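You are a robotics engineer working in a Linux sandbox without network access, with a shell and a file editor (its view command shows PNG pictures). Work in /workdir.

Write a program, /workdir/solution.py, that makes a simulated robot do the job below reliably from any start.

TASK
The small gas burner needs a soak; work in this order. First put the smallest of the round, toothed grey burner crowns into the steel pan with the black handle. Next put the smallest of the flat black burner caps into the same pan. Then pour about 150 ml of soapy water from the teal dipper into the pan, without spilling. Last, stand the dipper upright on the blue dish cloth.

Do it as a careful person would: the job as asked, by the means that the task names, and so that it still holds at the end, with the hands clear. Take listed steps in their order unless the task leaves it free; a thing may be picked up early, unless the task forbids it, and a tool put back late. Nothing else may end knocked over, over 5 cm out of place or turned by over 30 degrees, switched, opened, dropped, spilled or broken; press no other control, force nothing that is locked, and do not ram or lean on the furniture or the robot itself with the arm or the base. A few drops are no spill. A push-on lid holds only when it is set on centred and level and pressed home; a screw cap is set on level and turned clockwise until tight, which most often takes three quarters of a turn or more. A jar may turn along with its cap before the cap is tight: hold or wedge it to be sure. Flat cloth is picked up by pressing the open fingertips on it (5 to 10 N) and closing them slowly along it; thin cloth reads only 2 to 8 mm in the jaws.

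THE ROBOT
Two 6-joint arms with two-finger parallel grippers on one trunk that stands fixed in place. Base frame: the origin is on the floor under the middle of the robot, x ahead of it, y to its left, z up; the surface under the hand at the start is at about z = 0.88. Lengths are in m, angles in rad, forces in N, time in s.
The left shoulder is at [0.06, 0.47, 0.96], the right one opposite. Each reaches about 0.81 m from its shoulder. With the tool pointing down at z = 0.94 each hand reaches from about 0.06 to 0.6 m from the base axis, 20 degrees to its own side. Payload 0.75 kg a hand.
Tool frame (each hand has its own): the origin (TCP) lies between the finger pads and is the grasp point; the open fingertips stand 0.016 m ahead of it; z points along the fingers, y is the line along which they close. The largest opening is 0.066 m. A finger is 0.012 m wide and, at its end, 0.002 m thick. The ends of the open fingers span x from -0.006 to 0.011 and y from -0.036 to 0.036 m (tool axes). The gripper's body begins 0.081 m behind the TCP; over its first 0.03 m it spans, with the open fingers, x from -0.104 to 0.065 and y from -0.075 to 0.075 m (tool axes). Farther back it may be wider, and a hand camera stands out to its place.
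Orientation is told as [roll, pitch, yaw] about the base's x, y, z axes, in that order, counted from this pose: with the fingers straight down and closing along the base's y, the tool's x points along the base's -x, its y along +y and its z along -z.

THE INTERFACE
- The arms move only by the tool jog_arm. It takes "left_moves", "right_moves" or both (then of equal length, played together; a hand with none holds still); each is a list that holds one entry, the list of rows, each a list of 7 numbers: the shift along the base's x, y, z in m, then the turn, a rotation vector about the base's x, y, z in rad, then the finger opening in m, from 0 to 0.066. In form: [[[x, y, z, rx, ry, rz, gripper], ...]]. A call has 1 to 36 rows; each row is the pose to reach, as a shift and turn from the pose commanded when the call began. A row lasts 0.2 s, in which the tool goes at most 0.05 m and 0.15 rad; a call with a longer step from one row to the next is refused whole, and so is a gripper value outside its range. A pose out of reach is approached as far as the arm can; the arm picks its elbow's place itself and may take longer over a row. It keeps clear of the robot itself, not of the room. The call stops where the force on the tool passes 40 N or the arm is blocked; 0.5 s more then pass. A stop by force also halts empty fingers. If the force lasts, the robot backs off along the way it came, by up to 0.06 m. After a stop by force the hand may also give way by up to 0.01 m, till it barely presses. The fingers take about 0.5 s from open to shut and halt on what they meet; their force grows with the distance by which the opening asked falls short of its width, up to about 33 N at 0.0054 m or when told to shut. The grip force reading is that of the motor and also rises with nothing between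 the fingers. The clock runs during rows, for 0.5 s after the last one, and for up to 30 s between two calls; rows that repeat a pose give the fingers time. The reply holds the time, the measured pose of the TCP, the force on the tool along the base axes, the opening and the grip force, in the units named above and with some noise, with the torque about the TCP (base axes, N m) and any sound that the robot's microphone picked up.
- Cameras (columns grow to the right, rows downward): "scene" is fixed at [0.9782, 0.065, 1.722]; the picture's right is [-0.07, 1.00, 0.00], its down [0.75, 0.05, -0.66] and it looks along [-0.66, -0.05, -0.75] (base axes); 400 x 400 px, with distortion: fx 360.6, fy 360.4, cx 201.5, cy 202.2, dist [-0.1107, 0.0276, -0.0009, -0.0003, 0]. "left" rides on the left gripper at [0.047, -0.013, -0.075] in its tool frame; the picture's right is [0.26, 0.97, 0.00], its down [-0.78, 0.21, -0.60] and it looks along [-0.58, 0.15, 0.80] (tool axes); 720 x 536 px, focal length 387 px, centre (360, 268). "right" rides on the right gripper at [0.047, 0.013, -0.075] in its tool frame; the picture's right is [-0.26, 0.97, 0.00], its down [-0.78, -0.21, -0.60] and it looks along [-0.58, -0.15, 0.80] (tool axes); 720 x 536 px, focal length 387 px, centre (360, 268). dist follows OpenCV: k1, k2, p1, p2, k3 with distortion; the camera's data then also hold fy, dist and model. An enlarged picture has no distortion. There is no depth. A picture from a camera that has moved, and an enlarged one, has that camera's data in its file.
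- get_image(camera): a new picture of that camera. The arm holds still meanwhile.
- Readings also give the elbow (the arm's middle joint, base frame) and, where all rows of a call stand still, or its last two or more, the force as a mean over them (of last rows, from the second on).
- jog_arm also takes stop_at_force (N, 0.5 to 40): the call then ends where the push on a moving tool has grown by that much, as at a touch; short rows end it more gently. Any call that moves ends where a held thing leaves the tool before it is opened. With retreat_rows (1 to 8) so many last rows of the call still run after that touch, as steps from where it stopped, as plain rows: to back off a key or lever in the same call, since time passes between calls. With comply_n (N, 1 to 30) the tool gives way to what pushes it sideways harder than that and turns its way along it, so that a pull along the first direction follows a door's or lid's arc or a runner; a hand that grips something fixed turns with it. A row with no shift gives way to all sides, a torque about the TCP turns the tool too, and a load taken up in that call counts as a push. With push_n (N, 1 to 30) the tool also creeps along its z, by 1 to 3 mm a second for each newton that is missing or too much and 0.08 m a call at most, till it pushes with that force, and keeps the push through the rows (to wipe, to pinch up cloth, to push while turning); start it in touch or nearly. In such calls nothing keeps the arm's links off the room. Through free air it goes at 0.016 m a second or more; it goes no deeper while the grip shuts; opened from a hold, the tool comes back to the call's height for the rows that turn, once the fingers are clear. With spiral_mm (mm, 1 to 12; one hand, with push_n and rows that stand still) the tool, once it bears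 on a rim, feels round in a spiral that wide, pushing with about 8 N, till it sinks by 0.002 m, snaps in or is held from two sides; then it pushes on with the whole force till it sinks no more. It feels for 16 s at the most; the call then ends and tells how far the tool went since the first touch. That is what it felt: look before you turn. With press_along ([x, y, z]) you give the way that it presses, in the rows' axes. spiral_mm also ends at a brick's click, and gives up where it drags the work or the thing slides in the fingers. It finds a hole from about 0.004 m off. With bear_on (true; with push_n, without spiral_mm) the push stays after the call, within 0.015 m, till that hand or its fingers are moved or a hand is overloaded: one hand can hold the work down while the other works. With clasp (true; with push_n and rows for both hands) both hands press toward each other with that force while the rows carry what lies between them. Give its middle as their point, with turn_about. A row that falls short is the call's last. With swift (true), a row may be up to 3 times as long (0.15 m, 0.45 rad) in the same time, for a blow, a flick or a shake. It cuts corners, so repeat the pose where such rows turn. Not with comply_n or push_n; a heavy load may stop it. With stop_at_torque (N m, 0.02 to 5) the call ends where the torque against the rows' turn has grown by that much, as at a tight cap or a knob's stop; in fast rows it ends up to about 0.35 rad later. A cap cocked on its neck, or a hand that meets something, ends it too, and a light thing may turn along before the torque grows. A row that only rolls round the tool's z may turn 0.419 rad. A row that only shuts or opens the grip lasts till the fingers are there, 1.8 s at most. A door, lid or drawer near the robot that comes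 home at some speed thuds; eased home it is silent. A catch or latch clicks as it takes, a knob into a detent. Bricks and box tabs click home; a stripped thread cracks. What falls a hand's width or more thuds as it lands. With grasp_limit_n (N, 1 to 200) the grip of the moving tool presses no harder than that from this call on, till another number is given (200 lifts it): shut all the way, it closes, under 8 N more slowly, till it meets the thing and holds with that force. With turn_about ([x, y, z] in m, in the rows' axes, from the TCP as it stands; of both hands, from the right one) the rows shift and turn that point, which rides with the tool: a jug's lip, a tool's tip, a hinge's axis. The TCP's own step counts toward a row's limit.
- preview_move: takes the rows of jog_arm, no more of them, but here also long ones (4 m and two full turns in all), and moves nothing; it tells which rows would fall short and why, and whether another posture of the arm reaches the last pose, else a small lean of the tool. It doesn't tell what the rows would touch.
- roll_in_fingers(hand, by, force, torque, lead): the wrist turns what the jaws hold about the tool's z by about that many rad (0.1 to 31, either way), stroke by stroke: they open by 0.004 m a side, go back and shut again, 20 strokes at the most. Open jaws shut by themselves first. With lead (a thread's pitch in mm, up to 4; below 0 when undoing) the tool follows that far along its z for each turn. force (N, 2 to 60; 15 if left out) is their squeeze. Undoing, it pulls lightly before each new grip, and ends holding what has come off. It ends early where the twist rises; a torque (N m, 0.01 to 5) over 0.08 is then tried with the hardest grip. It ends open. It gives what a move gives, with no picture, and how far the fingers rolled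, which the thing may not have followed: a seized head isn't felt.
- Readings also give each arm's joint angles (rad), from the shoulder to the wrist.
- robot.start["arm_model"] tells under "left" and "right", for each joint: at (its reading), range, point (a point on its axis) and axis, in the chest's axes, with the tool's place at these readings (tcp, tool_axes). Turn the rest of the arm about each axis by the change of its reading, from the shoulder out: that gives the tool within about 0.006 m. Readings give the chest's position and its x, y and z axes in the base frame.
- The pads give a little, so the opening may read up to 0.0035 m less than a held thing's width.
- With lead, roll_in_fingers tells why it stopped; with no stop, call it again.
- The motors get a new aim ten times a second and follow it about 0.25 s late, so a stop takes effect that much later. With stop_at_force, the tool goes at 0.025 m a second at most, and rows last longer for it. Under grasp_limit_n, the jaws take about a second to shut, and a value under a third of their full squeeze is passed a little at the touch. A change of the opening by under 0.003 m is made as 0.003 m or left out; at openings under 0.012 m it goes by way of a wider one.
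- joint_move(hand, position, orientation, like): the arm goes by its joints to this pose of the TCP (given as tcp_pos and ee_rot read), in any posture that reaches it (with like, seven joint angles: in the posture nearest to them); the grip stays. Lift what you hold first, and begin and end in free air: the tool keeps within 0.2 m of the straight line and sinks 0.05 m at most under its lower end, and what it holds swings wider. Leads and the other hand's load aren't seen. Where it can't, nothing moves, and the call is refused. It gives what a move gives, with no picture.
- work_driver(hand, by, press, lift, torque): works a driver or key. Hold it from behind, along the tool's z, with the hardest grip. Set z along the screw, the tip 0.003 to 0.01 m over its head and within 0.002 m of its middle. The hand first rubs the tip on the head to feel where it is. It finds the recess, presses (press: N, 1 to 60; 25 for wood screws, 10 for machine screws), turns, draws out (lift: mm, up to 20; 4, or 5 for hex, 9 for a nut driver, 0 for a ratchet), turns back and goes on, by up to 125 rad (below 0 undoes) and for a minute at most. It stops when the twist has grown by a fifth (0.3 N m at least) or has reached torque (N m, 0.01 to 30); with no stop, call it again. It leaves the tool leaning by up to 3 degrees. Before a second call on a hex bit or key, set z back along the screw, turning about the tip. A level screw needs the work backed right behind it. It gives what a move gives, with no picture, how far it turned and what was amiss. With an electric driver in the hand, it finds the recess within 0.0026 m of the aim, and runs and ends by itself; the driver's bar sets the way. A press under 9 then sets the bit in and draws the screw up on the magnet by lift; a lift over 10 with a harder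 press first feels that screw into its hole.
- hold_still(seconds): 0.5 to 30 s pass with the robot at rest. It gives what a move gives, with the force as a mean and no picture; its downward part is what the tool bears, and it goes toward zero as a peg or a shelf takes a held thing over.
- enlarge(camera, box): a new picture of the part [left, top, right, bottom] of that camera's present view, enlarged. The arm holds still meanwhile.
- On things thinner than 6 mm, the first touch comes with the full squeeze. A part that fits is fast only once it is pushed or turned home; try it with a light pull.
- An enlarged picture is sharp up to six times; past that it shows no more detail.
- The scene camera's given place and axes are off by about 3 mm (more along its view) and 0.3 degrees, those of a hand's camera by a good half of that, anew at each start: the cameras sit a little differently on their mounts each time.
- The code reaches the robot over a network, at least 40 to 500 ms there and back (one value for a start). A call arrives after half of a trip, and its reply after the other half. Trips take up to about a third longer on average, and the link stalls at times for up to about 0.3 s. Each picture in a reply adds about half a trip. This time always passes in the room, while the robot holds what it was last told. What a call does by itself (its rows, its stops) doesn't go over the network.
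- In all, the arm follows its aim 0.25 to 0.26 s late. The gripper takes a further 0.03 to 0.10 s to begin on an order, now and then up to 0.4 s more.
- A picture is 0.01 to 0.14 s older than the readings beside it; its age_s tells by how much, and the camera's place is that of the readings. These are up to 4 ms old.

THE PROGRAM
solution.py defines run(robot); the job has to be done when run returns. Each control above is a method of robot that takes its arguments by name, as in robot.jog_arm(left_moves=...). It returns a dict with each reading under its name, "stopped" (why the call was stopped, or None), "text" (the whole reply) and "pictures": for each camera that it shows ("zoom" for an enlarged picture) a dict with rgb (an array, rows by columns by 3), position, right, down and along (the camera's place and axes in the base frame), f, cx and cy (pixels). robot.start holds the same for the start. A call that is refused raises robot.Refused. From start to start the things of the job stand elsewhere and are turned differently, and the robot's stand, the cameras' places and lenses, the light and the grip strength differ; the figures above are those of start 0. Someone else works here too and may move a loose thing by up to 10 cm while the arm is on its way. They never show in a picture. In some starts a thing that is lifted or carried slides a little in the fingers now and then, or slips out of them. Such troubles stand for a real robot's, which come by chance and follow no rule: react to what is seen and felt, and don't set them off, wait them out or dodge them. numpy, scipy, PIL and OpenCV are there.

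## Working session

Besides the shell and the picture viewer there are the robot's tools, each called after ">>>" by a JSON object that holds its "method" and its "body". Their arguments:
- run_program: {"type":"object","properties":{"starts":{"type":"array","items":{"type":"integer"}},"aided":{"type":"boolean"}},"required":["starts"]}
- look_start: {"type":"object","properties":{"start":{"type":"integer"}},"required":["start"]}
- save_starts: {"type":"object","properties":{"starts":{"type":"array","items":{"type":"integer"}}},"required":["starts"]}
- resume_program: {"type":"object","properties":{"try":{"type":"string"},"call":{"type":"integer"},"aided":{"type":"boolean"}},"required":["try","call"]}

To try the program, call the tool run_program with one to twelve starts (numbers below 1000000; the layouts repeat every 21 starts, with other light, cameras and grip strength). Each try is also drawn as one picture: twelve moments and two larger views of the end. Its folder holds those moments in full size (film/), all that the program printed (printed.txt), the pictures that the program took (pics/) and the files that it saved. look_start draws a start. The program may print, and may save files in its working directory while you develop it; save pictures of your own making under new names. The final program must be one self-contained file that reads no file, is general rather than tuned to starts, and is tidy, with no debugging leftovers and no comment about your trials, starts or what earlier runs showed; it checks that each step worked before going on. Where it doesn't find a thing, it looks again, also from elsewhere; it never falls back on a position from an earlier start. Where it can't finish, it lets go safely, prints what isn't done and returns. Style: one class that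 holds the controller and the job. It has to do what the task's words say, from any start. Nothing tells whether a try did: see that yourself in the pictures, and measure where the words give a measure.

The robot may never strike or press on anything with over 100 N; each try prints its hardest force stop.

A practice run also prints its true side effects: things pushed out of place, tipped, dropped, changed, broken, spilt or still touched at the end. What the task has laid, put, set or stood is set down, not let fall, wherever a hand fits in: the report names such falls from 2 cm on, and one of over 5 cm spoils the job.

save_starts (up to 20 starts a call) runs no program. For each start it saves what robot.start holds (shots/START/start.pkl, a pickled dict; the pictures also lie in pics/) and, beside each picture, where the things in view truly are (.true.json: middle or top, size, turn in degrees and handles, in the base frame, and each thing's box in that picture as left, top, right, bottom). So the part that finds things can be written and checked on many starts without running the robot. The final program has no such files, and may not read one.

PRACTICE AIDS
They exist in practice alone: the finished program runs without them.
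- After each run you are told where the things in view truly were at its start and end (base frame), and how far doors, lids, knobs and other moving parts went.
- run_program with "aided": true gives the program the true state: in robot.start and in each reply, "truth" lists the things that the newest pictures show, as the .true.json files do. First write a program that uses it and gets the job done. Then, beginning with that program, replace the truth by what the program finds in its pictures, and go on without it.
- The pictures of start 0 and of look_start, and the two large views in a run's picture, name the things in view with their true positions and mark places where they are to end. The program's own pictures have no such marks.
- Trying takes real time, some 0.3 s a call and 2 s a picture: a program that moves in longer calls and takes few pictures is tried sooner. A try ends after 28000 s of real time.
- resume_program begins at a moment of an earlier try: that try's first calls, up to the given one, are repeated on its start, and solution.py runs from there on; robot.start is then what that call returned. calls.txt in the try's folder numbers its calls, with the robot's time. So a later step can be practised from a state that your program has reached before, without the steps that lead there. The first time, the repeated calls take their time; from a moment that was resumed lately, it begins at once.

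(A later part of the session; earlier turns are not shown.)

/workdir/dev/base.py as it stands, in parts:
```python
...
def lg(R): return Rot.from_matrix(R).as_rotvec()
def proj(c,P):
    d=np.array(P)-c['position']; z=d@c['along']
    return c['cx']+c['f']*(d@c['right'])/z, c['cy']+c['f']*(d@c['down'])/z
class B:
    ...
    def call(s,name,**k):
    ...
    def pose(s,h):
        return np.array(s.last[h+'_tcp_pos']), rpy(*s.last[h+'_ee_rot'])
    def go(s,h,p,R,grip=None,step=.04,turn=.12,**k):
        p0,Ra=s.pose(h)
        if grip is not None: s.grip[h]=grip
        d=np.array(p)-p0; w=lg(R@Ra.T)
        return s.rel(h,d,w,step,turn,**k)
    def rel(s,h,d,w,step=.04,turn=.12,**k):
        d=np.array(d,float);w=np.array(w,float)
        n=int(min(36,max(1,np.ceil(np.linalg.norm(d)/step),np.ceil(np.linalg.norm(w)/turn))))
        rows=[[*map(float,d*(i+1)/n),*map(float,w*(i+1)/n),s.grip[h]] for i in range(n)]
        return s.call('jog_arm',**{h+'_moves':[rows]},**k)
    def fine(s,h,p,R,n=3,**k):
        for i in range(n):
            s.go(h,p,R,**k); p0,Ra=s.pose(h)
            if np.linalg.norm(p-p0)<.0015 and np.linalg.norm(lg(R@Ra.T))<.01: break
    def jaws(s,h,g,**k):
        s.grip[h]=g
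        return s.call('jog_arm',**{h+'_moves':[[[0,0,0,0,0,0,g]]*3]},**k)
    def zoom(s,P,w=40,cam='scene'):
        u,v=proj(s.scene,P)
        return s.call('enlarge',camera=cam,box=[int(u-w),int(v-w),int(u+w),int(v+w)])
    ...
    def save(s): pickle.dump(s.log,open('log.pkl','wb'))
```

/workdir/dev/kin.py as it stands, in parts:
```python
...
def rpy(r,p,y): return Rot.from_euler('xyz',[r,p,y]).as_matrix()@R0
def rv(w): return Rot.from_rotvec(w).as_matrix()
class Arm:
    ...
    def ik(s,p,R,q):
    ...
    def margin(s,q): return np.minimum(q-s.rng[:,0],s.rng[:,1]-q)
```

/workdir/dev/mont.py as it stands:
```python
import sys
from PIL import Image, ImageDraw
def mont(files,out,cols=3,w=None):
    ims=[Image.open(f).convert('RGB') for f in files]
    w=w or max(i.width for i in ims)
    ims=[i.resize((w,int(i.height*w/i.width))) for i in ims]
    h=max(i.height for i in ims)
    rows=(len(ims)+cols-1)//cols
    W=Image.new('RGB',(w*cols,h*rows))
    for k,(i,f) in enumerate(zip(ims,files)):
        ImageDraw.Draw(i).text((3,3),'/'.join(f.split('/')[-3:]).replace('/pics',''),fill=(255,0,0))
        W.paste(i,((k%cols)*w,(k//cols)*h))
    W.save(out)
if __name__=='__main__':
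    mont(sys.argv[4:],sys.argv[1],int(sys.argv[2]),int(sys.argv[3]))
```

>>> {"method": "run_program", "body": {"starts": [8], "aided": true}}

```text
start 8: the program ran to its end; ended at 187 s after 167 calls; force stops 0; side effects: none; picture: runs/006_start8/film.png
truly, at the start (base frame, m): small burner crown middle [0.444, -0.205, 0.89], turned -164.0 degrees; milk pan middle [0.515, -0.063, 0.929], turned 0.0 degrees; small burner cap middle [0.489, -0.292, 0.882], turned 93.0 degrees; water dipper middle [0.383, 0.244, 0.925], turned 110.0 degrees; dish cloth middle [0.628, 0.113, 0.881], its own corners [[0.521, 0.21, 0.881], [0.529, 0.013, 0.881], [0.728, 0.02, 0.881], [0.72, 0.217, 0.881]], 100% lying open; washing up bowl middle [0.685, 0.505, 0.955], turned 0.0 degrees
truly, at the end (base frame, m): small burner crown middle [0.444, -0.205, 0.89], turned -164.0 degrees; milk pan middle [0.515, -0.063, 0.929], turned 0.0 degrees; small burner cap middle [0.489, -0.292, 0.882], turned 93.0 degrees; water dipper middle [0.414, 0.255, 0.925], turned 108.0 degrees; dish cloth middle [0.628, 0.113, 0.881], its own corners [[0.521, 0.21, 0.881], [0.529, 0.013, 0.881], [0.728, 0.02, 0.881], [0.72, 0.217, 0.881]], 100% lying open; dish brush middle [0.68, 0.275, 0.9], turned -4.0 degrees; washing up bowl middle [0.685, 0.505, 0.955], turned 0.0 degrees
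0.971] | 0.9336 0.0186 33.0
   lift 54 116.0 2 [0.878, 0.979] | 0.9376 0.0186 33.4
   lift 56 116.0 3 [0.88, 0.987] | 0.9426 0.0183 32.9
   lift 58 115.0 3 [0.889, 0.998] | 0.953 0.0183 32.8
   lift 60 115.0 3 [0.899, 1.009] | 0.9637 0.0183 33.0
   26 62 115.0 3 [0.9, 1.009] | 0.9645 0.0183 32.6
   20 64 115.0 3 [0.903, 1.011] | 0.9665 0.0186 19.9
   15 66 115.0 4 [0.902, 1.012] | 0.9673 0.0186 16.7
   11 68 112.0 13 [0.869, 1.03] | 0.9681 0.0209 12.9
   off 72 115.0 0 [0.88, 0.971] | 1.0431 0.0661 0.1
== grip 0.5 0.115 0.05
   shut 77 112.0 2 [0.873, 0.976] | 0.9158 0.0203 32.9
   lift 80 111.0 1 [0.876, 0.974] | 0.9165 0.0206 33.0
   lift 82 111.0 1 [0.879, 0.974] | 0.9187 0.0206 31.9
   lift 84 111.0 2 [0.888, 0.984] | 0.9282 0.0206 33.6
   lift 86 111.0 2 [0.899, 0.996] | 0.94 0.0206 32.8
   26 88 111.0 2 [0.901, 0.997] | 0.941 0.0206 32.8
   20 90 110.0 2 [0.894, 0.999] | 0.9417 0.0212 21.7
   15 92 110.0 9 [0.871, 1.011] | 0.9425 0.022 15.7
   off 96 111.0 0 [0.88, 0.971] | 1.0249 0.0661 0.0
== grip 0.8 0.12 0.03
   shut 102 110.0 1 [0.878, 0.976] | 0.9395 0.0194 33.0
   lift 105 110.0 3 [0.877, 0.981] | 0.9417 0.0191 32.5
   lift 107 110.0 5 [0.876, 0.992] | 0.9477 0.0191 32.6
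   lift 109 110.0 5 [0.888, 1.005] | 0.9598 0.0191 33.3
   26 111 109.0 9 [0.873, 1.01] | 0.9678 0.0215 26.4
   off 115 109.0 0 [0.88, 0.971] | 1.043 0.0661 0.0
== grip 0.8 0.11 0
   shut 120 108.0 0 [0.88, 0.971] | 0.96 0.0252 33.1
   lift 123 109.0 0 [0.88, 0.971] | 0.9603 0.0252 33.0
   lift 125 109.0 3 [0.877, 0.983] | 0.9665 0.0249 32.9
   lift 127 109.0 7 [0.874, 1.001] | 0.9759 0.0252 33.1
   lift 129 109.0 8 [0.877, 1.014] | 0.9855 0.0249 33.1
   26 131 109.0 8 [0.878, 1.015] | 0.9864 0.0249 33.0
   20 133 109.0 8 [0.878, 1.016] | 0.9871 0.0252 20.3
   15 135 108.0 10 [0.874, 1.018] | 0.9871 0.0252 16.9
   11 137 108.0 12 [0.872, 1.025] | 0.9915 0.0255 10.3
   off 141 110.0 0 [0.88, 0.971] | 1.0696 0.0655 0.0
== grip 1.05 0.12 0.02
   shut 146 108.0 5 [0.865, 0.983] | 0.9511 0.0252 32.9
   lift 149 108.0 5 [0.866, 0.982] | 0.9518 0.0252 33.5
   lift 151 108.0 4 [0.868, 0.981] | 0.9537 0.0252 33.1
   lift 153 107.0 3 [0.881, 0.984] | 0.9628 0.0252 32.9
   lift 155 108.0 6 [0.88, 1.005] | 0.9757 0.0252 33.4
   26 157 108.0 6 [0.881, 1.005] | 0.9765 0.0252 32.7
   20 159 108.0 6 [0.881, 1.006] | 0.9772 0.0255 20.5
   15 161 107.0 6 [0.883, 1.007] | 0.9784 0.0255 16.8
   11 163 107.0 6 [0.884, 1.007] | 0.9788 0.0255 9.9
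   off 167 108.0 0 [0.88, 0.971] | 1.0558 0.0658 0.1
```

```bash
cd /workdir; head -22 runs/006_start8/printed.txt; cd runs/006_start8/pics; python3 /workdir/dev/mont.py /tmp/a.png 4 400 *zoom.png
```

```text
== grip 0 0.1 0.04
   shut 5 114.0 0 [0.88, 0.971] | 0.9206 0.0151 33.3
   lift 8 114.0 1 [0.879, 0.973] | 0.9223 0.0151 33.5
   lift 10 114.0 2 [0.878, 0.981] | 0.9263 0.0151 33.0
   lift 12 114.0 6 [0.876, 0.999] | 0.9355 0.0151 33.4
   lift 14 113.0 12 [0.874, 1.023] | 0.9477 0.0151 32.9
   off 18 114.0 0 [0.88, 0.971] | 1.0265 0.0661 0.1
== grip 0 0.105 0.065
   shut 24 114.0 0 [0.879, 0.971] | 0.8956 0.013 32.6
   lift 27 114.0 1 [0.879, 0.975] | 0.8981 0.013 33.1
   lift 29 114.0 2 [0.879, 0.982] | 0.9025 0.013 33.0
   lift 31 114.0 3 [0.884, 0.992] | 0.9101 0.0128 33.2
   lift 33 114.0 3 [0.895, 1.003] | 0.9216 0.0128 32.5
   26 35 114.0 3 [0.896, 1.004] | 0.9224 0.0128 32.8
   20 37 114.0 3 [0.898, 1.005] | 0.9241 0.013 20.2
   15 39 114.0 3 [0.899, 1.005] | 0.9249 0.013 16.8
   11 41 112.0 11 [0.87, 1.021] | 0.9256 0.0151 12.1
   off 45 114.0 0 [0.88, 0.971] | 1.0019 0.0661 0.0
== grip 0.5 0.11 0.03
   shut 51 115.0 0 [0.88, 0.971] | 0.9336 0.0186 33.0
   lift 54 116.0 2 [0.878, 0.979] | 0.9376 0.0186 33.4
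   lift 56 116.0 3 [0.88, 0.987] | 0.9426 0.0183 32.9
```

View /tmp/a.png

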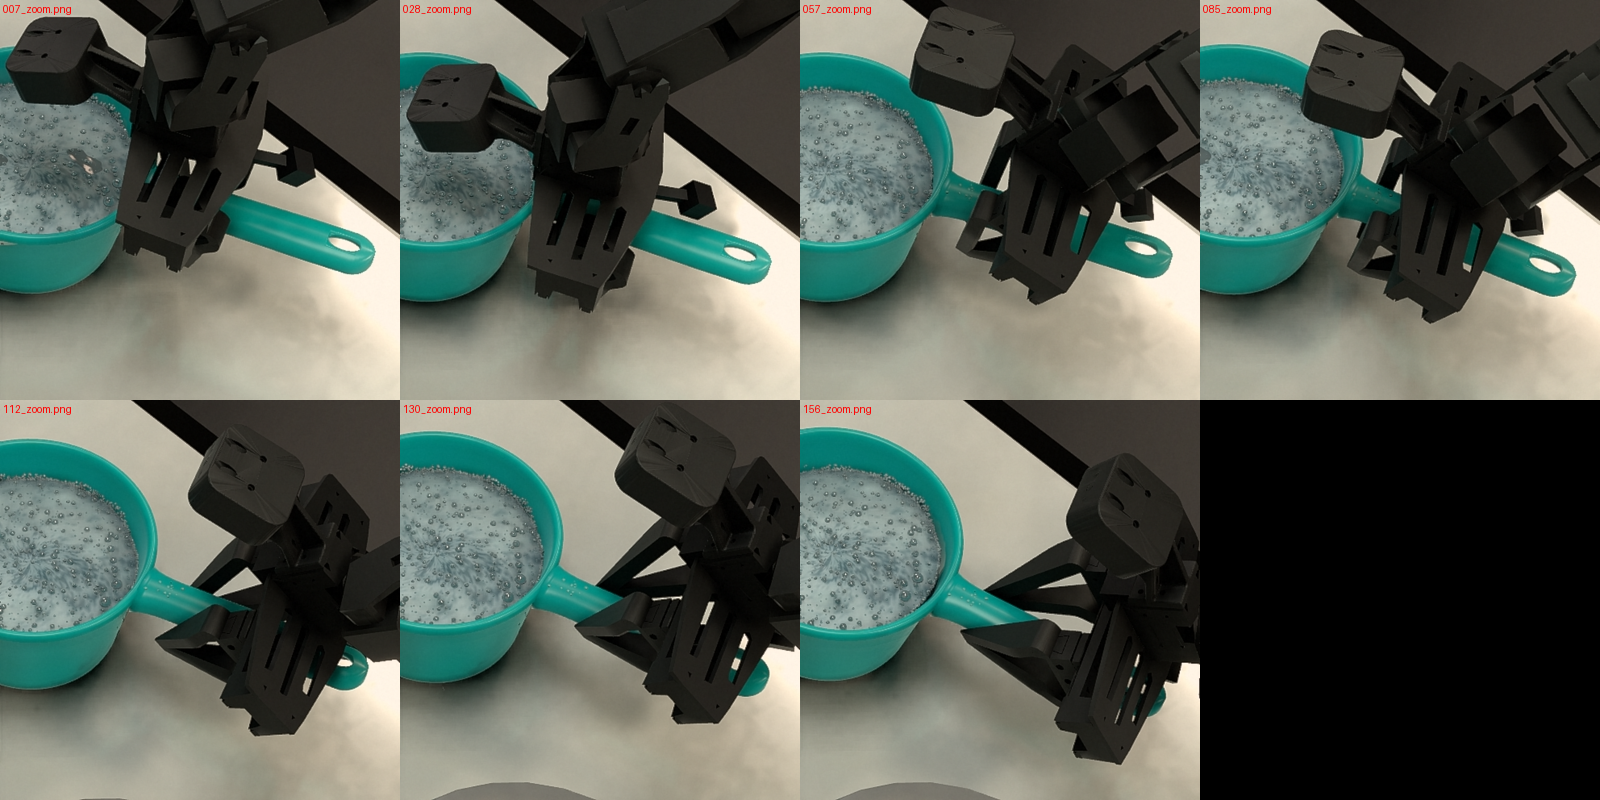

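```bash
cd /workdir; cat > dev/t3.py <<'EOF'
import pickle,json,sys
sys.path.insert(0,'dev')
from kin import *
np.set_printoptions(precision=2,suppress=True,linewidth=160)
st=pickle.load(open('shots/0/start.pkl','rb'))
A=Arm(st,'left')
for al,G in [(0,np.array([.105,0,.022])),(.5,np.array([.11-.03*np.sin(.5),0,.082-.03*np.cos(.5)]))]:
  RT=rv([0,0,np.pi])@rpy(0,-al,0)
  for pan in [(.44,-.06),(.42,-.085),(.44,.04)]:
    print(al,pan)
    for az in range(-60,181,20):
        es=np.array([np.cos(np.radians(az)),np.sin(np.radians(az)),0])
        out=[];q=A.at.copy(); q[5]=np.radians(az+90-180+50)
        for th in [0,15,25,40]:
            RD=rv([0,0,np.radians(az+90)])@rv([np.radians(th),0,0])
            L=np.r_[pan,1.03 if th<20 else 1.02]-es*.025
            p=L+RD@(G-[0,-.087,.085])
            q,e=A.ik(p,RD@RT,q)
            out.append('%5.2f'%A.margin(q).min() if e<1e-3 else '  -  ')
        print('  ',az,*out,q)
  print('cloth')
  for cy in [.063,.113,.213]:
    out=[]
    for hd in range(80,241,20):
        RD=rv([0,0,np.radians(hd)]); q=A.at.copy(); q[5]=np.radians(hd-180+30)
        r=[]
        for z in [.883,.93]:
            q,e=A.ik(np.array([.628,cy,z])+RD@G,RD@RT,q); r.append('%5.2f'%A.margin(q).min() if e<1e-3 else '  -  ')
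        out.append(f'{hd}:'+'/'.join(r))
    print(cy,*out)
EOF
python3 dev/t3.py
```

```text
0 (0.44, -0.06)
   -60  0.34   -     -     -   [ 0.79  0.91  0.49 -0.13  2.42 -1.84]
   -40  0.60  0.06   -     -   [ 0.79  0.96  0.35  0.06  2.52 -1.46]
   -20  0.70  0.30  0.02   -   [ 0.81  0.88  0.47  0.34  2.4  -0.98]
   0  0.69  0.42  0.26   -   [ 0.85  0.87  0.46  0.63  2.21 -0.45]
   20  0.58  0.49  0.43  0.29 [ 0.9   0.79  0.61  0.7   1.91 -0.13]
   40  0.25  0.34  0.41  0.45 [0.97 0.77 0.65 0.7  1.63 0.17]
   60   -     -     -    0.34 [1.03 0.88 0.43 0.6  1.46 0.56]
   80   -     -     -     -   [1.08 0.99 0.24 0.41 1.34 0.93]
   100   -     -     -     -   [1.11 1.05 0.16 0.18 1.25 1.29]
   120   -     -     -     -   [ 1.11  1.09  0.11 -0.03  1.23  1.63]
   140   -     -     -     -   [ 1.1   1.12  0.09 -0.21  1.27  1.93]
   160   -     -     -     -   [ 1.07  1.14  0.08 -0.35  1.37  2.21]
   180   -     -     -     -   [ 1.03  1.14  0.08 -0.47  1.51  2.49]
0 (0.42, -0.085)
   -60  0.30   -     -     -   [ 0.84  0.95  0.41 -0.11  2.46 -1.8 ]
   -40  0.58   -     -     -   [ 0.84  1.05  0.17  0.11  2.6  -1.38]
   -20  0.66  0.28 -0.08   -   [ 0.86  1.    0.23  0.43  2.47 -0.83]
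   0  0.64  0.40  0.23   -   [ 0.9   0.82  0.57  0.6   2.13 -0.46]
   20  0.51  0.44  0.40  0.27 [ 0.96  0.87  0.46  0.72  1.92 -0.04]
   40   -     -     -   -0.12 [ 1.03  1.14 -0.08  0.73  1.87  0.45]
   60   -     -     -     -   [1.08 0.98 0.24 0.57 1.51 0.65]
   80   -     -     -     -   [1.13 1.01 0.22 0.38 1.32 0.98]
   100   -     -     -     -   [1.15 1.07 0.14 0.15 1.24 1.34]
   120   -     -     -     -   [ 1.15  1.1   0.1  -0.06  1.23  1.67]
   140   -     -     -     -   [ 1.14  1.13  0.08 -0.23  1.28  1.96]
   160   -     -     -     -   [ 1.11  1.14  0.07 -0.36  1.38  2.25]
   180   -     -     -     -   [ 1.07  1.15  0.07 -0.47  1.53  2.53]
0 (0.44, 0.04)
   -60  0.70  0.29 -0.04   -   [ 0.67  0.92  0.41 -0.28  2.45 -2.07]
   -40  0.81  0.41  0.16 -0.41 [ 0.66  0.97  0.26 -0.05  2.61 -1.64]
   -20  0.86  0.50  0.29 -0.08 [ 0.67  0.65  0.87  0.27  2.28 -1.14]
   0  0.86  0.59  0.43  0.16 [ 0.71  0.51  1.11  0.49  2.04 -0.75]
   20  0.84  0.68  0.60  0.42 [ 0.77  0.42  1.24  0.63  1.78 -0.41]
   40  0.76  0.75  0.75  0.70 [ 0.85  0.4   1.29  0.7   1.5  -0.09]
   60  0.57  0.67  0.73  0.80 [0.92 0.43 1.24 0.68 1.24 0.25]
   80   -   -0.21 -0.49 -0.74 [ 0.98  1.4  -0.71  0.48  1.86  1.09]
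   100   -     -     -   -0.49 [ 1.02  1.3  -0.45  0.24  1.63  1.29]
   120   -     -     -     -   [1.03 0.95 0.3  0.01 1.19 1.55]
   140   -     -     -     -   [ 1.02  1.03  0.18 -0.2   1.26  1.88]
   160   -     -     -     -   [ 0.99  1.06  0.16 -0.36  1.34  2.17]
   180   -     -     -     -   [ 0.95  1.07  0.17 -0.49  1.45  2.44]
cloth
0.063 80:  -  /  -   100:  -  /  -   120:  -  /  -   140:  -  /  -   160:  -  /  -   180:  -  /  -   200:  -  /  -   220:  -  /  -   240:  -  /  -  
0.113 80:  -  /  -   100:  -  /  -   120: 0.25/  -   140: 0.36/ 0.33 160: 0.35/ 0.31 180: 0.20/  -   200:  -  /  -   220:  -  /  -   240:  -  /  -  
0.213 80:  -  /  -   100: 0.33/ 0.28 120: 0.49/ 0.51 140: 0.57/ 0.60 160: 0.59/ 0.62 180: 0.55/ 0.57 200: 0.44/ 0.44 220: 0.18/  -   240:  -  /  -  
0.5 (0.44, -0.06)
   -60   -     -     -     -   [ 0.67  0.87  0.57  0.14  2.48 -1.81]
   -40  0.59   -     -     -   [ 0.65  1.01  0.22  0.56  2.49 -1.16]
   -20  0.85  0.58  0.37   -   [ 0.66  0.97  0.25  0.89  2.22 -0.62]
   0  0.95  0.87  0.76  0.51 [ 0.73  0.56  0.99  0.83  1.69 -0.6 ]
   20  0.92  0.90  0.87  0.82 [ 0.83  0.4   1.25  0.82  1.28 -0.37]
   40  0.76  0.81  0.83  0.86 [0.98 0.37 1.31 0.7  0.93 0.01]
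   60  0.41  0.57  0.67  0.77 [1.11 0.45 1.18 0.32 0.73 0.62]
   80   -     -     -   -0.46 [ 1.2   1.27 -0.42 -0.12  1.46  1.17]
   100   -     -     -     -   [ 1.24  1.04  0.14 -0.4   1.24  1.57]
   120   -     -     -     -   [ 1.24  1.1   0.07 -0.55  1.39  1.84]
   140   -     -     -     -   [ 1.21  1.13  0.07 -0.64  1.57  2.11]
   160   -     -     -     -   [ 1.16  1.15  0.07 -0.68  1.8   2.39]
   180   -     -     -     -   [ 1.09  1.16  0.07 -0.64  2.05  2.7 ]
0.5 (0.42, -0.085)
   -60   -     -     -     -   [ 0.72  0.89  0.53  0.15  2.5  -1.77]
   -40  0.61   -     -     -   [ 0.7   0.97  0.31  0.56  2.43 -1.15]
   -20  0.84  0.61  0.40   -   [ 0.72  1.02  0.15  0.92  2.2  -0.53]
   0  0.92  0.85  0.78  0.55 [ 0.79  0.58  0.97  0.83  1.65 -0.55]
   20  0.87  0.86  0.84  0.80 [ 0.9   0.43  1.21  0.81  1.24 -0.31]
   40  0.69  0.75  0.78  0.82 [1.04 0.4  1.25 0.65 0.9  0.09]
   60   -    0.46  0.59  0.72 [1.17 0.51 1.09 0.24 0.75 0.72]
   80   -     -     -    0.45 [ 1.25  0.77  0.61 -0.19  0.94  1.31]
   100   -     -     -     -   [ 1.29  1.05  0.12 -0.41  1.25  1.61]
   120   -     -     -     -   [ 1.28  1.11  0.07 -0.56  1.4   1.88]
   140   -     -     -     -   [ 1.25  1.14  0.07 -0.65  1.59  2.15]
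   160   -     -     -     -   [ 1.2   1.15  0.07 -0.67  1.83  2.43]
   180   -     -     -     -   [ 1.13  1.16  0.07 -0.61  2.09  2.75]
0.5 (0.44, 0.04)
   -60  0.25   -     -     -   [ 0.55  1.17 -0.08  0.21  2.86 -1.76]
   -40  0.63  0.27  0.04   -   [ 0.51  1.12 -0.05  0.79  2.69 -0.99]
   -20  0.93  0.60  0.41  0.11 [ 0.51  0.57  0.97  0.71  2.09 -1.02]
   0  1.19  0.90  0.74  0.49 [ 0.56  0.33  1.37  0.79  1.71 -0.82]
   20  1.19  1.17  1.07  0.87 [ 0.67  0.17  1.6   0.85  1.33 -0.57]
   40  1.07  1.11  1.12  1.12 [ 0.83  0.1   1.69  0.81  0.94 -0.21]
   60  0.86  0.95  1.01  1.08 [1.   0.14 1.63 0.5  0.64 0.36]
   80  0.54  0.71  0.80  0.94 [ 1.12  0.29  1.43 -0.1   0.6   1.19]
   100   -     -    0.48  0.71 [ 1.18  0.51  1.07 -0.48  0.84  1.73]
   120   -     -     -     -   [ 1.18  0.93  0.33 -0.6   1.31  1.87]
   140   -     -     -     -   [ 1.15  1.08  0.09 -0.69  1.56  2.05]
   160   -     -     -     -   [ 1.1   1.11  0.07 -0.74  1.76  2.29]
   180   -     -     -     -   [ 1.03  1.13  0.07 -0.73  1.99  2.56]
cloth
0.063 80:  -  /  -   100: 0.27/  -   120: 0.55/ 0.57 140: 0.64/ 0.67 160: 0.60/ 0.63 180: 0.43/ 0.42 200:  -  /  -   220:  -  /  -   240:  -  /  -  
0.113 80:  -  /  -   100: 0.40/ 0.37 120: 0.63/ 0.66 140: 0.73/ 0.77 160: 0.72/ 0.76 180: 0.60/ 0.62 200: 0.31/  -   220:  -  /  -   240:  -  /  -  
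0.213 80:  -  /  -   100: 0.51/ 0.52 120: 0.74/ 0.77 140: 0.86/ 0.91 160: 0.89/ 0.94 180: 0.82/ 0.86 200: 0.65/ 0.68 220: 0.35/ 0.30 240:  -  /  -  
```

```bash
cd /workdir; cat >> dev/base.py <<'EOF'
    def path(s,h,fn,n,**k):
        p0,Ra=fn(0.); rows=[]
        for i in range(n):
            u=(i+1)/n; u=u*u*(3-2*u)
            p,R=fn(u); rows.append([*map(float,p-p0),*map(float,lg(R@Ra.T)),s.grip[h]])
        return s.call('jog_arm',**{h+'_moves':[rows]},**k)
EOF
cat dev/base.py > solution.py; cat >> solution.py <<'EOF'
def run(robot):
    b=B(robot)
    def geo():
        t=b.T['water dipper']; y=np.radians(t['yaw']); eh=np.array([np.cos(y),np.sin(y),0]); es=np.array([np.sin(y),-np.cos(y),0])
        H=np.array(t['handles'][0]); return y,eh,es,H-eh*.135
    h='left'
    def st(tag=''):
        b.call('get_image',camera='scene')
        t=b.T['water dipper']; o=b.last; print('  ',tag,len(b.log)-1,t['centre'],t['yaw'],t['tilt'],t['foot_top_z'],'|',o[h+'_tcp_pos'],o[h+'_ee_rot'],o[h+'_finger_gap'],o[h+'_grip_force'])
        return t
    t=b.T['milk pan']; py=np.radians(t['yaw']); P=np.array(t['handles'][0])-.16*np.array([np.cos(py),np.sin(py),0]); P[2]=.95
    b.fine('right',P+[.0,-.12,.13],rv([0,0,1.0])@rpy(0,-.1,0))
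    b.call('get_image',camera='right')
    al,d,deep=.5,.11,.03
    y,eh,es,C=geo(); C0=C*[1,1,0]+[0,0,.88]
    b.zoom(C,35)
    R=rv([0,0,y-np.pi])@rpy(0,-al,0)
    G=C+eh*d; G[2]=.962; G=G+R[:,2]*deep
    b.go(h,G+[0,0,.12],R,grip=.066); b.call('get_image',camera=h)
    b.fine(h,G,R,step=.02); b.call('get_image',camera=h)
    b.jaws(h,0); st('shut'); b.zoom(C+eh*.1,50); b.call('get_image',camera=h)
    pg,Rg=b.pose(h); y,eh,es,C=geo(); C0=C*[1,1,0]+[0,0,.88]
    RD=rv([0,0,y]); Gp=RD.T@(pg-C0); GR=RD.T@Rg
    for i in range(4):
        o=b.rel(h,[0,0,.012],[0,0,0],step=.004); t=st('lift'); b.call('get_image',camera=h)
        if t['tilt']>8 or o['stopped']: b.save(); return
    def move(c,RD,n):
        p0,Ra=b.pose(h); D0=Ra@GR.T; c0=p0-D0@Gp; w=lg(RD@D0.T)
        def fn(u):
            D=rv(w*u)@D0
            return c0+(c-c0)*u+D@Gp, D@GR
        return b.path(h,fn,n)
    o=move(C0+[0,0,.11],RD,12); st('up')
    if o['stopped']: b.save(); return
    az=np.radians(10); es=np.array([np.cos(az),np.sin(az),0]); Lip=np.array([0,-.087,.085])
    L=P-es*.02; L[2]=1.07
    RD=rv([0,0,az+np.pi/2])
    move(L-RD@Lip,RD,30); st('over'); move(L-RD@Lip,RD,5); st('over')
    for th in [8,12,15,18,21,24,27,30,0]:
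        RD=rv([0,0,az+np.pi/2])@rv([np.radians(th),0,0])
        move(L-RD@Lip,RD,8); st(th); b.zoom(P+[0,0,.05],45); b.call('get_image',camera='right')
    b.call('get_image',camera=h)
    c=np.array(b.T['dish cloth']['centre']); RD=rv([0,0,np.radians(150)])
    move(c+[0,0,.1],RD,30); st('cloth'); b.zoom(P,33); b.call('get_image',camera='right')
    move(c+[0,0,.02],RD,12); st('cloth')
    move(c+[0,0,-.005],RD,12); st('cloth')
    b.jaws(h,.066); p,R=b.pose(h); b.go(h,p+[-.03,0,.09],R); st('off'); b.zoom(c+[0,0,.06],35)
    b.save()
EOF
```

```text
(no output)
```

>>> {"method": "run_program", "body": {"starts": [8,0], "aided": true}}

```text
start 8: the program ran to its end; ended at 90 s after 82 calls; force stops 0; side effects: spilled 72 ml or g; something was spilt; picture: runs/007_start8/film.png
truly, at the start (base frame, m): small burner crown middle [0.444, -0.205, 0.89], turned -164.0 degrees; milk pan middle [0.515, -0.063, 0.929], turned 0.0 degrees; small burner cap middle [0.489, -0.292, 0.882], turned 93.0 degrees; water dipper middle [0.383, 0.244, 0.925], turned 110.0 degrees; dish cloth middle [0.628, 0.113, 0.881], its own corners [[0.521, 0.21, 0.881], [0.529, 0.013, 0.881], [0.728, 0.02, 0.881], [0.72, 0.217, 0.881]], 100% lying open; washing up bowl middle [0.685, 0.505, 0.955], turned 0.0 degrees
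truly, at the end (base frame, m): small burner crown middle [0.444, -0.205, 0.89], turned -164.0 degrees; milk pan middle [0.515, -0.063, 0.929], turned 0.0 degrees; small burner cap middle [0.489, -0.292, 0.882], turned 93.0 degrees; water dipper middle [0.575, 0.152, 0.926], turned 150.0 degrees; dish cloth middle [0.632, 0.109, 0.881], its own corners [[0.525, 0.205, 0.881], [0.535, 0.008, 0.881], [0.733, 0.017, 0.881], [0.722, 0.214, 0.881]], 100% lying open; dish brush middle [0.68, 0.275, 0.9], turned -4.0 degrees; wok burner crown middle [0.672, -0.253, 0.891], turned -90.0 degrees; soap bar middle [0.659, -0.357, 0.893], turned -36.0 degrees; scouring sponge middle [0.774, -0.224, 0.89]; washing up bowl middle [0.685, 0.505, 0.955], turned 0.0 degrees; steel wool scourer middle [0.786, -0.318, 0.896]; wok burner ring middle [0.615, -0.528, 0.883], turned -90.0 degrees; tub lid middle [0.95, 0.26, 0.968], turned -105.0 degrees
   shut 13 [0.387, 0.245, 0.925] 113.0 0 [0.88, 0.971] | [0.3674, 0.2699, 0.9336] [0.002, -0.499, -1.231] 0.0183 33.1
   lift 17 [0.385, 0.247, 0.926] 113.0 0 [0.88, 0.972] | [0.3654, 0.2715, 0.9341] [-0.019, -0.482, -1.211] 0.0183 32.6
   lift 20 [0.384, 0.249, 0.93] 113.0 3 [0.878, 0.982] | [0.3649, 0.2723, 0.9394] [-0.037, -0.464, -1.204] 0.0183 33.0
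   lift 23 [0.383, 0.249, 0.939] 113.0 3 [0.885, 0.993] | [0.3648, 0.2727, 0.9486] [-0.042, -0.456, -1.201] 0.0183 32.7
   lift 26 [0.385, 0.248, 0.95] 113.0 3 [0.897, 1.004] | [0.3661, 0.2722, 0.9603] [-0.044, -0.456, -1.199] 0.0183 32.7
   up 29 [0.391, 0.247, 1.032] 112.0 3 [0.979, 1.086] | [0.3723, 0.2703, 1.0438] [0.004, -0.492, -1.229] 0.0186 33.4
   over 31 [0.327, -0.007, 1.035] 99.0 3 [0.983, 1.088] | [0.3136, 0.0181, 1.0445] [0.031, -0.51, -1.468] 0.0186 33.3
   over 33 [0.327, -0.011, 1.03] 99.0 3 [0.977, 1.082] | [0.3138, 0.0138, 1.0394] [0.012, -0.501, -1.468] 0.0186 33.2
   8 35 [0.323, -0.012, 1.04] 99.0 7 [0.981, 1.099] | [0.311, 0.0138, 1.0501] [-0.159, -0.501, -1.374] 0.0186 33.4
   12 39 [0.322, -0.011, 1.048] 99.0 11 [0.984, 1.113] | [0.3117, 0.0142, 1.0582] [-0.236, -0.496, -1.335] 0.0186 32.8
   15 43 [0.32, -0.012, 1.053] 99.0 14 [0.986, 1.12] | [0.31, 0.0143, 1.0625] [-0.295, -0.496, -1.313] 0.0186 33.3
   18 47 [0.319, -0.01, 1.059] 98.0 17 [0.988, 1.129] | [0.31, 0.0158, 1.0687] [-0.355, -0.489, -1.285] 0.0186 33.0
   21 51 [0.319, -0.012, 1.064] 98.0 20 [0.99, 1.137] | [0.3108, 0.0139, 1.0731] [-0.415, -0.485, -1.253] 0.0186 33.1
   24 55 [0.316, -0.012, 1.066] 97.0 22 [0.988, 1.144] | [0.3098, 0.0137, 1.0774] [-0.473, -0.48, -1.234] 0.0191 33.1
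   27 59 [0.317, -0.011, 1.072] 98.0 25 [0.99, 1.153] | [0.3106, 0.0146, 1.0836] [-0.528, -0.468, -1.198] 0.0191 33.0
   30 63 [0.317, -0.012, 1.076] 97.0 28 [0.993, 1.159] | [0.3119, 0.0141, 1.0878] [-0.59, -0.458, -1.174] 0.0191 33.5
   0 67 [0.328, -0.01, 1.008] 97.0 6 [0.949, 1.068] | [0.3162, 0.0138, 1.0218] [-0.03, -0.464, -1.477] 0.0191 33.3
   cloth 72 [0.567, 0.153, 1.036] 149.0 5 [0.978, 1.094] | [0.538, 0.1581, 1.0504] [0.043, -0.52, -0.614] 0.0191 32.5
   cloth 76 [0.571, 0.155, 0.946] 150.0 4 [0.888, 1.003] | [0.5427, 0.1599, 0.9604] [0.005, -0.509, -0.579] 0.0191 33.7
   cloth 78 [0.575, 0.152, 0.926] 150.0 0 [0.88, 0.973] | [0.5453, 0.1584, 0.9391] [-0.007, -0.527, -0.571] 0.0191 33.2
   off 81 [0.575, 0.152, 0.926] 150.0 0 [0.881, 0.972] | [0.5171, 0.1584, 1.0037] [-0.003, -0.484, -0.58] 0.0661 0.0

start 0: the program ran to its end; ended at 80 s after 81 calls; force stops 0; side effects: spilled 72 ml or g; something was spilt; picture: runs/007_start0/film.png
truly, at the start (base frame, m): small burner crown middle [0.314, -0.317, 0.89], turned 63.0 degrees; milk pan middle [0.342, -0.009, 0.929], turned -171.0 degrees; small burner cap middle [0.344, -0.175, 0.882], turned -70.0 degrees; water dipper middle [0.38, 0.265, 0.925], turned 96.0 degrees; dish cloth middle [0.628, 0.113, 0.881], its own corners [[0.521, 0.21, 0.881], [0.529, 0.013, 0.881], [0.728, 0.02, 0.881], [0.72, 0.217, 0.881]], 100% lying open
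truly, at the end (base frame, m): small burner crown middle [0.314, -0.317, 0.89], turned 63.0 degrees; milk pan middle [0.342, -0.009, 0.929], turned -172.0 degrees; small burner cap middle [0.344, -0.175, 0.882], turned -70.0 degrees; water dipper middle [0.571, 0.142, 0.926], turned 162.0 degrees; dish cloth middle [0.634, 0.104, 0.881], its own corners [[0.511, 0.178, 0.881], [0.558, -0.013, 0.881], [0.749, 0.032, 0.881], [0.704, 0.224, 0.881]], 100% lying open; dish brush middle [0.68, 0.275, 0.9], turned -4.0 degrees; wok burner crown middle [0.672, -0.253, 0.891], turned -90.0 degrees; washing up bowl middle [0.685, 0.505, 0.955], turned 0.0 degrees; soap bar middle [0.659, -0.357, 0.893], turned -36.0 degrees; scouring sponge middle [0.774, -0.224, 0.89]; tub lid middle [0.95, 0.26, 0.968], turned -105.0 degrees; baking soda tub middle [0.95, 0.26, 0.925], turned -105.0 degrees
truly, parts that move: top drawer slides from 0 (shut) to 475 (open) mm: 0 at the start, 0 to 0 on the way, 0 at the end
   shut 12 [0.384, 0.265, 0.925] 98.0 0 [0.88, 0.971] | [0.3708, 0.293, 0.9338] [0.003, -0.501, -1.475] 0.0185 32.7
   lift 16 [0.382, 0.266, 0.926] 98.0 1 [0.879, 0.974] | [0.3684, 0.294, 0.9353] [-0.017, -0.489, -1.464] 0.0185 32.9
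   lift 19 [0.38, 0.268, 0.93] 98.0 3 [0.877, 0.983] | [0.3671, 0.2954, 0.9395] [-0.042, -0.475, -1.455] 0.0185 32.6
   lift 22 [0.38, 0.268, 0.938] 98.0 3 [0.884, 0.992] | [0.367, 0.2958, 0.9482] [-0.049, -0.471, -1.452] 0.0185 32.9
   lift 25 [0.38, 0.268, 0.95] 98.0 3 [0.896, 1.004] | [0.3678, 0.2955, 0.9602] [-0.05, -0.472, -1.45] 0.0185 32.8
   up 28 [0.389, 0.265, 1.032] 97.0 1 [0.983, 1.08] | [0.3762, 0.2928, 1.0415] [0.002, -0.494, -1.473] 0.0185 33.0
   over 30 [0.304, 0.055, 1.032] 99.0 4 [0.975, 1.088] | [0.2887, 0.0768, 1.0481] [0.042, -0.498, -1.463] 0.0185 33.0
   over 32 [0.307, 0.051, 1.025] 100.0 3 [0.97, 1.079] | [0.2908, 0.0727, 1.0409] [0.017, -0.501, -1.445] 0.0185 32.8
   8 34 [0.303, 0.051, 1.035] 100.0 8 [0.973, 1.097] | [0.2887, 0.0743, 1.05] [-0.155, -0.499, -1.351] 0.0185 33.0
   12 38 [0.301, 0.05, 1.044] 99.0 11 [0.978, 1.109] | [0.288, 0.0733, 1.0586] [-0.232, -0.502, -1.32] 0.0185 33.1
   15 42 [0.299, 0.05, 1.048] 99.0 15 [0.978, 1.118] | [0.2869, 0.0739, 1.0627] [-0.304, -0.492, -1.288] 0.0185 32.5
   18 46 [0.297, 0.049, 1.055] 99.0 18 [0.982, 1.128] | [0.2857, 0.0732, 1.0696] [-0.354, -0.487, -1.271] 0.0185 32.7
   21 50 [0.298, 0.049, 1.059] 99.0 20 [0.984, 1.134] | [0.2867, 0.0734, 1.0729] [-0.409, -0.482, -1.237] 0.0185 33.2
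   24 54 [0.298, 0.049, 1.065] 99.0 23 [0.986, 1.143] | [0.2874, 0.0737, 1.0781] [-0.469, -0.468, -1.215] 0.0185 32.5
   27 58 [0.297, 0.048, 1.07] 99.0 26 [0.989, 1.151] | [0.2875, 0.0728, 1.0835] [-0.527, -0.459, -1.183] 0.0185 33.2
   30 62 [0.297, 0.049, 1.077] 98.0 30 [0.994, 1.16] | [0.2872, 0.0735, 1.0897] [-0.59, -0.45, -1.162] 0.0185 33.2
   0 66 [0.308, 0.049, 1.01] 98.0 4 [0.955, 1.066] | [0.2932, 0.0717, 1.0271] [-0.023, -0.482, -1.461] 0.0185 32.4
   cloth 71 [0.569, 0.155, 1.024] 150.0 5 [0.964, 1.085] | [0.5377, 0.1571, 1.0425] [0.037, -0.518, -0.59] 0.0189 32.7
   cloth 75 [0.576, 0.16, 0.94] 151.0 5 [0.88, 1.0] | [0.545, 0.1593, 0.9599] [0.007, -0.508, -0.564] 0.0189 32.9
   cloth 77 [0.58, 0.156, 0.926] 152.0 1 [0.88, 0.973] | [0.5466, 0.1566, 0.9423] [-0.002, -0.529, -0.553] 0.0189 33.8
   off 80 [0.571, 0.142, 0.926] 162.0 0 [0.881, 0.972] | [0.5177, 0.1572, 1.0026] [0.004, -0.476, -0.564] 0.0657 0.0
```

```bash
cd /workdir; cd runs/007_start8/pics; ls *zoom.png *right.png | tr '\n' ' '; python3 /workdir/dev/mont.py /tmp/a.png 5 360 $(ls *zoom.png | tail -n 11 | head -10)
```

```text
000_right.png 004_right.png 005_zoom.png 016_zoom.png 039_zoom.png 040_right.png 043_zoom.png 044_right.png 047_zoom.png 048_right.png 051_zoom.png 052_right.png 055_zoom.png 056_right.png 059_zoom.png 060_right.png 063_zoom.png 064_right.png 067_zoom.png 068_right.png 071_zoom.png 072_right.png 077_zoom.png 078_right.png 086_zoom.png 
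```

View /tmp/a.png

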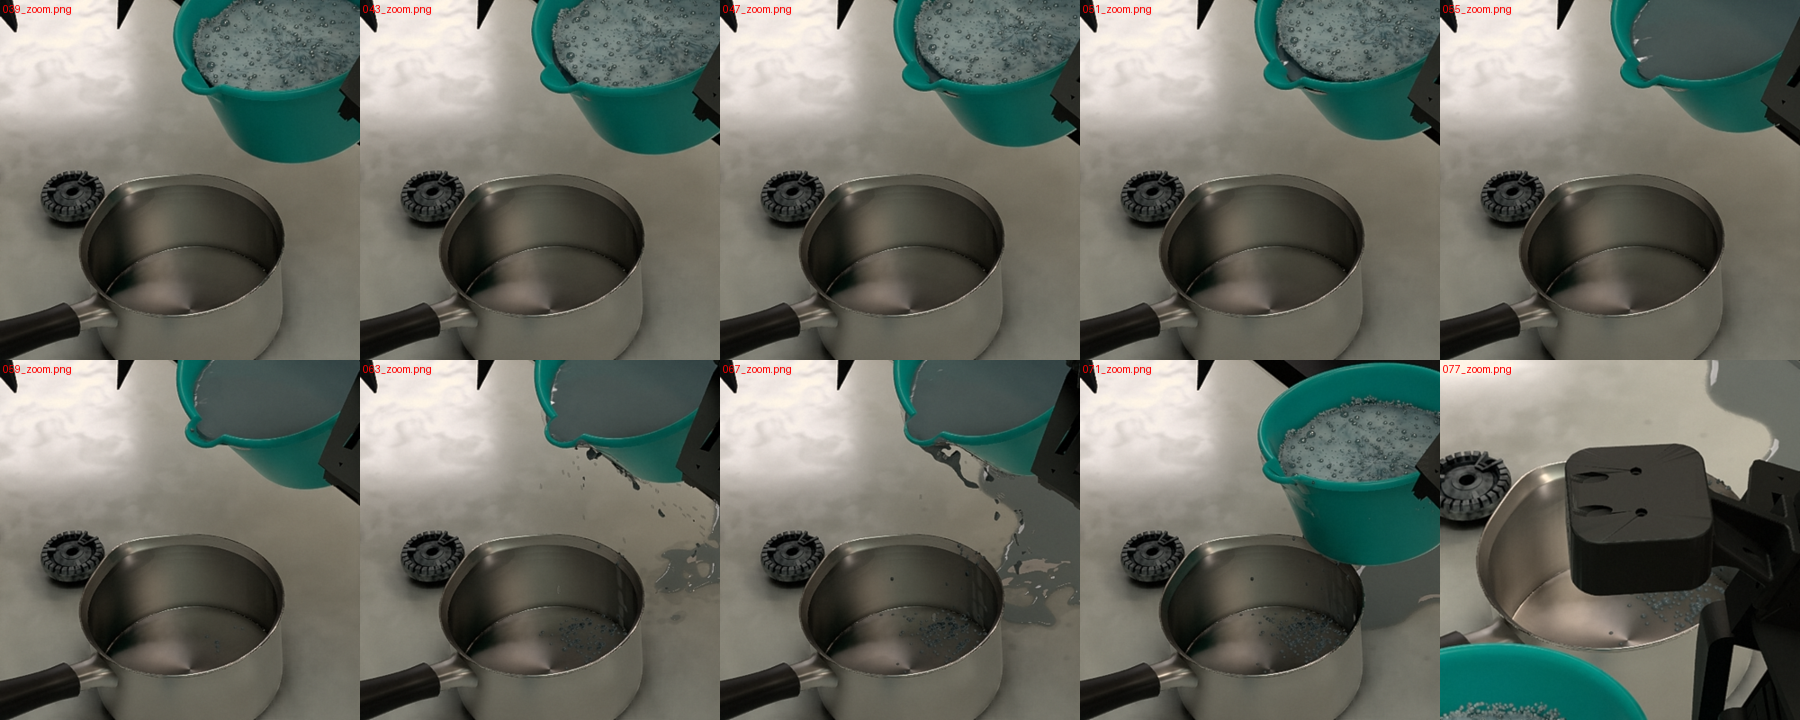

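```bash
cd /workdir; cd runs/; python3 /workdir/dev/mont.py /tmp/a.png 3 600 007_start8/pics/0{60,64,68}_right.png $(ls 007_start0/pics/*zoom.png | tail -n 6 | head -3) 
```

```text
(no output)
```

View /tmp/a.png

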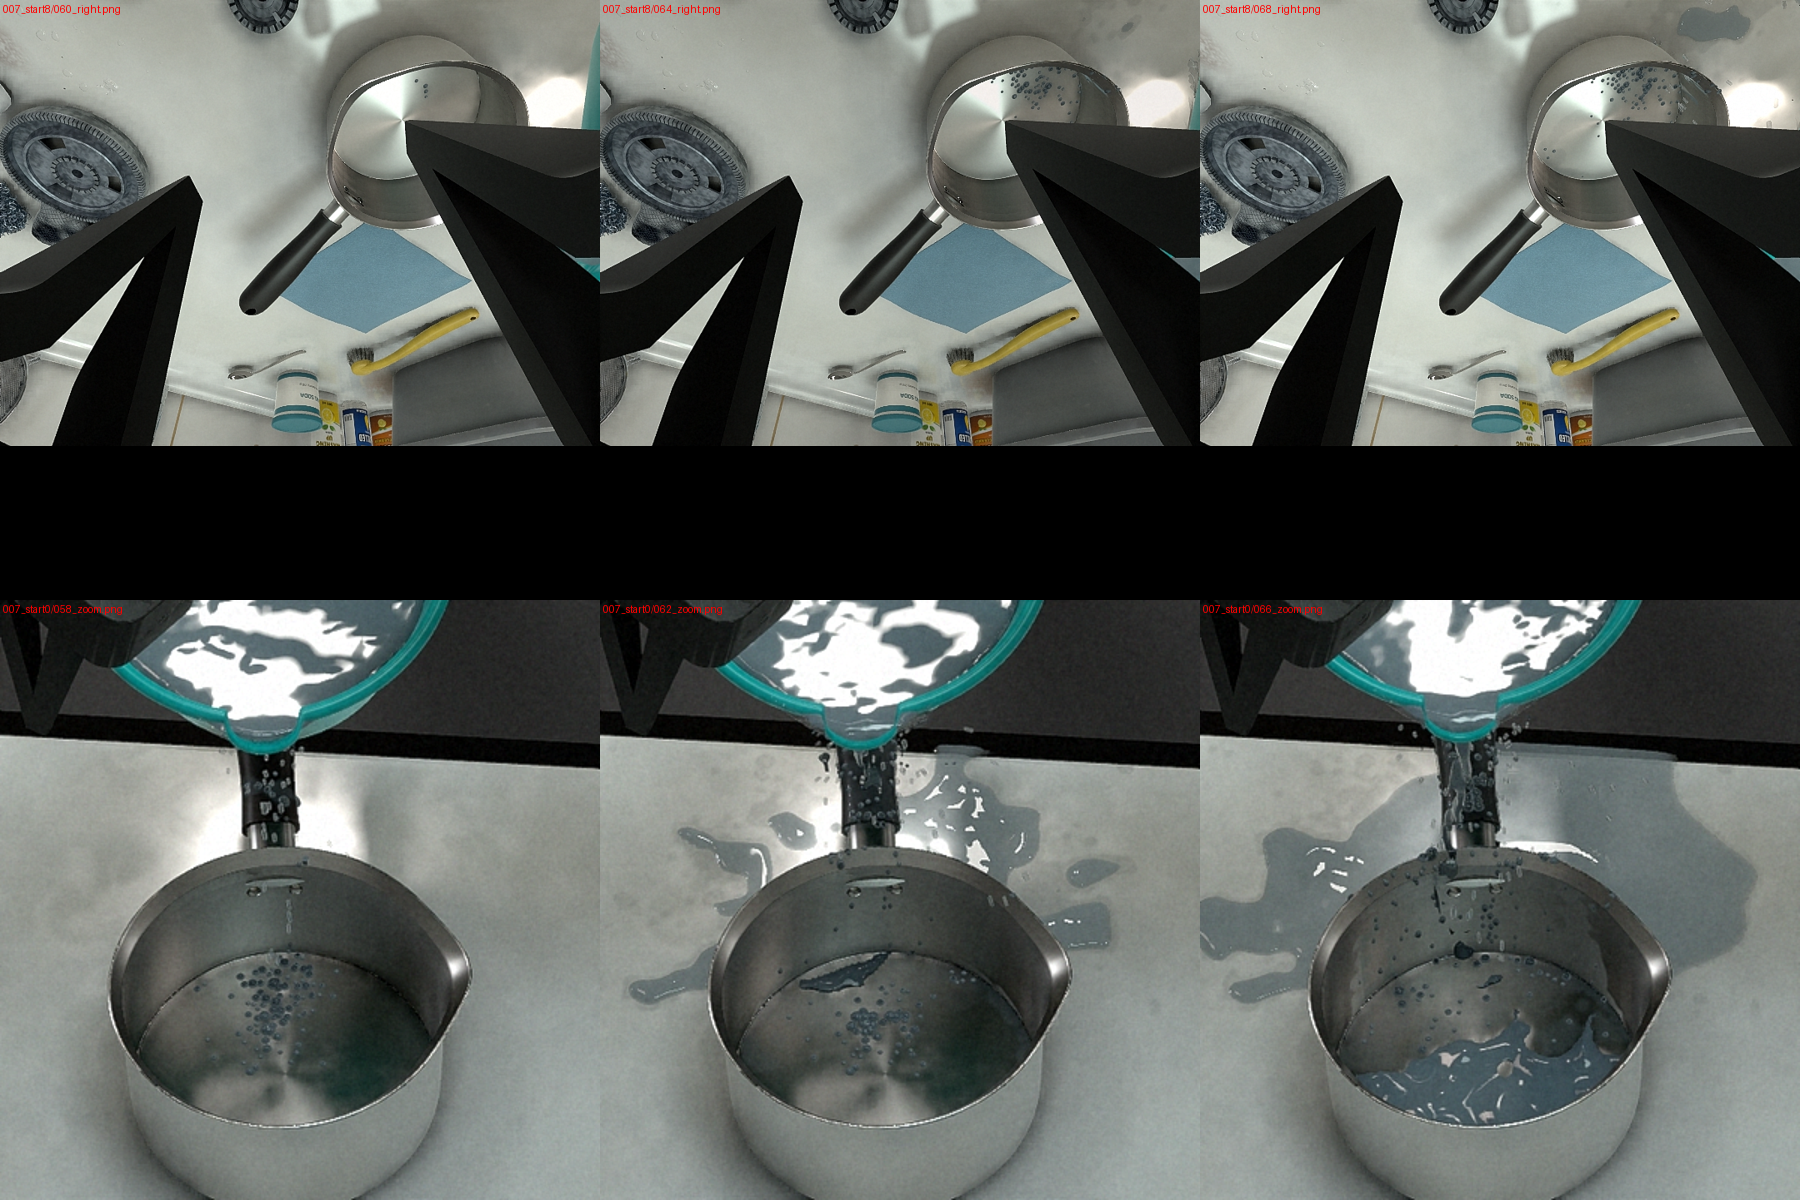

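```bash
cd /workdir; cat dev/base.py > solution.py; sed -n '/^class Arm/,$p' dev/kin.py >> solution.py; cat >> solution.py <<'EOF'
def run(robot):
    b=B(robot); h='right'; A=Arm(robot.start,h); rng=np.random.default_rng(1)
    cp,cR=b.pose(h); q=A.at.copy(); cm=[]
    def to(p,R):
        nonlocal cp,cR,q
        qq,e=A.ik(p,R,q)
        if e>1e-3 or A.margin(qq).min()<.15: return False
        q=qq; o=b.rel(h,p-cp,lg(R@cR.T)); cp,cR=p,R; cm.append((len(b.log)-1,p,R)); return True
    for n in ['small burner cap','small burner crown']:
        c=np.array(b.T[n]['centre'])
        for k,(z,yaw,pit) in enumerate([(.2,0,0),(.15,0,0),(.10,0,0),(.06,0,0),(.04,0,0),(.12,.7,0),(.12,-.7,0),(.2,-.7,-.3),(.2,.7,-.3),(.22,0,-.3),(.12,-1.4,0),(.15,1.2,0)]):
            R=rv([0,0,yaw])@rpy(0,pit,0); p=c-R[:,2]*z+R[:,0]*z*.15
            if to(p,R): b.call('get_image',camera=h)
    for k in range(14):
        R=rv([0,0,rng.uniform(-.3,1.2)])@rpy(rng.uniform(-.2,.2),rng.uniform(-.3,.1),0)
        if to(np.array([rng.uniform(.2,.4),rng.uniform(-.4,-.1),rng.uniform(1.03,1.13)]),R): b.call('get_image',camera=h)
    if b.T['small burner crown']['centre'][1]<-.3:
      for n in ['small burner cap','small burner crown']:
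        c=np.array(b.T[n]['centre']); R=rv([0,0,-.3])@rpy(0,-.55,0)
        to(c+[-.05,0.01,.1],R); to(c+[-.05,0.01,.035],R);  o=b.call('get_image',camera=h)
        u,v=proj(o['pictures'][h],c); b.call('enlarge',camera=h,box=[int(u-120),int(v-90),int(u+120),int(v+90)])
        to(c+[-.05,0.01,.1],R)
    b.save(); pickle.dump(cm,open('cm.pkl','wb'))
EOF
```

```text
(no output)
```

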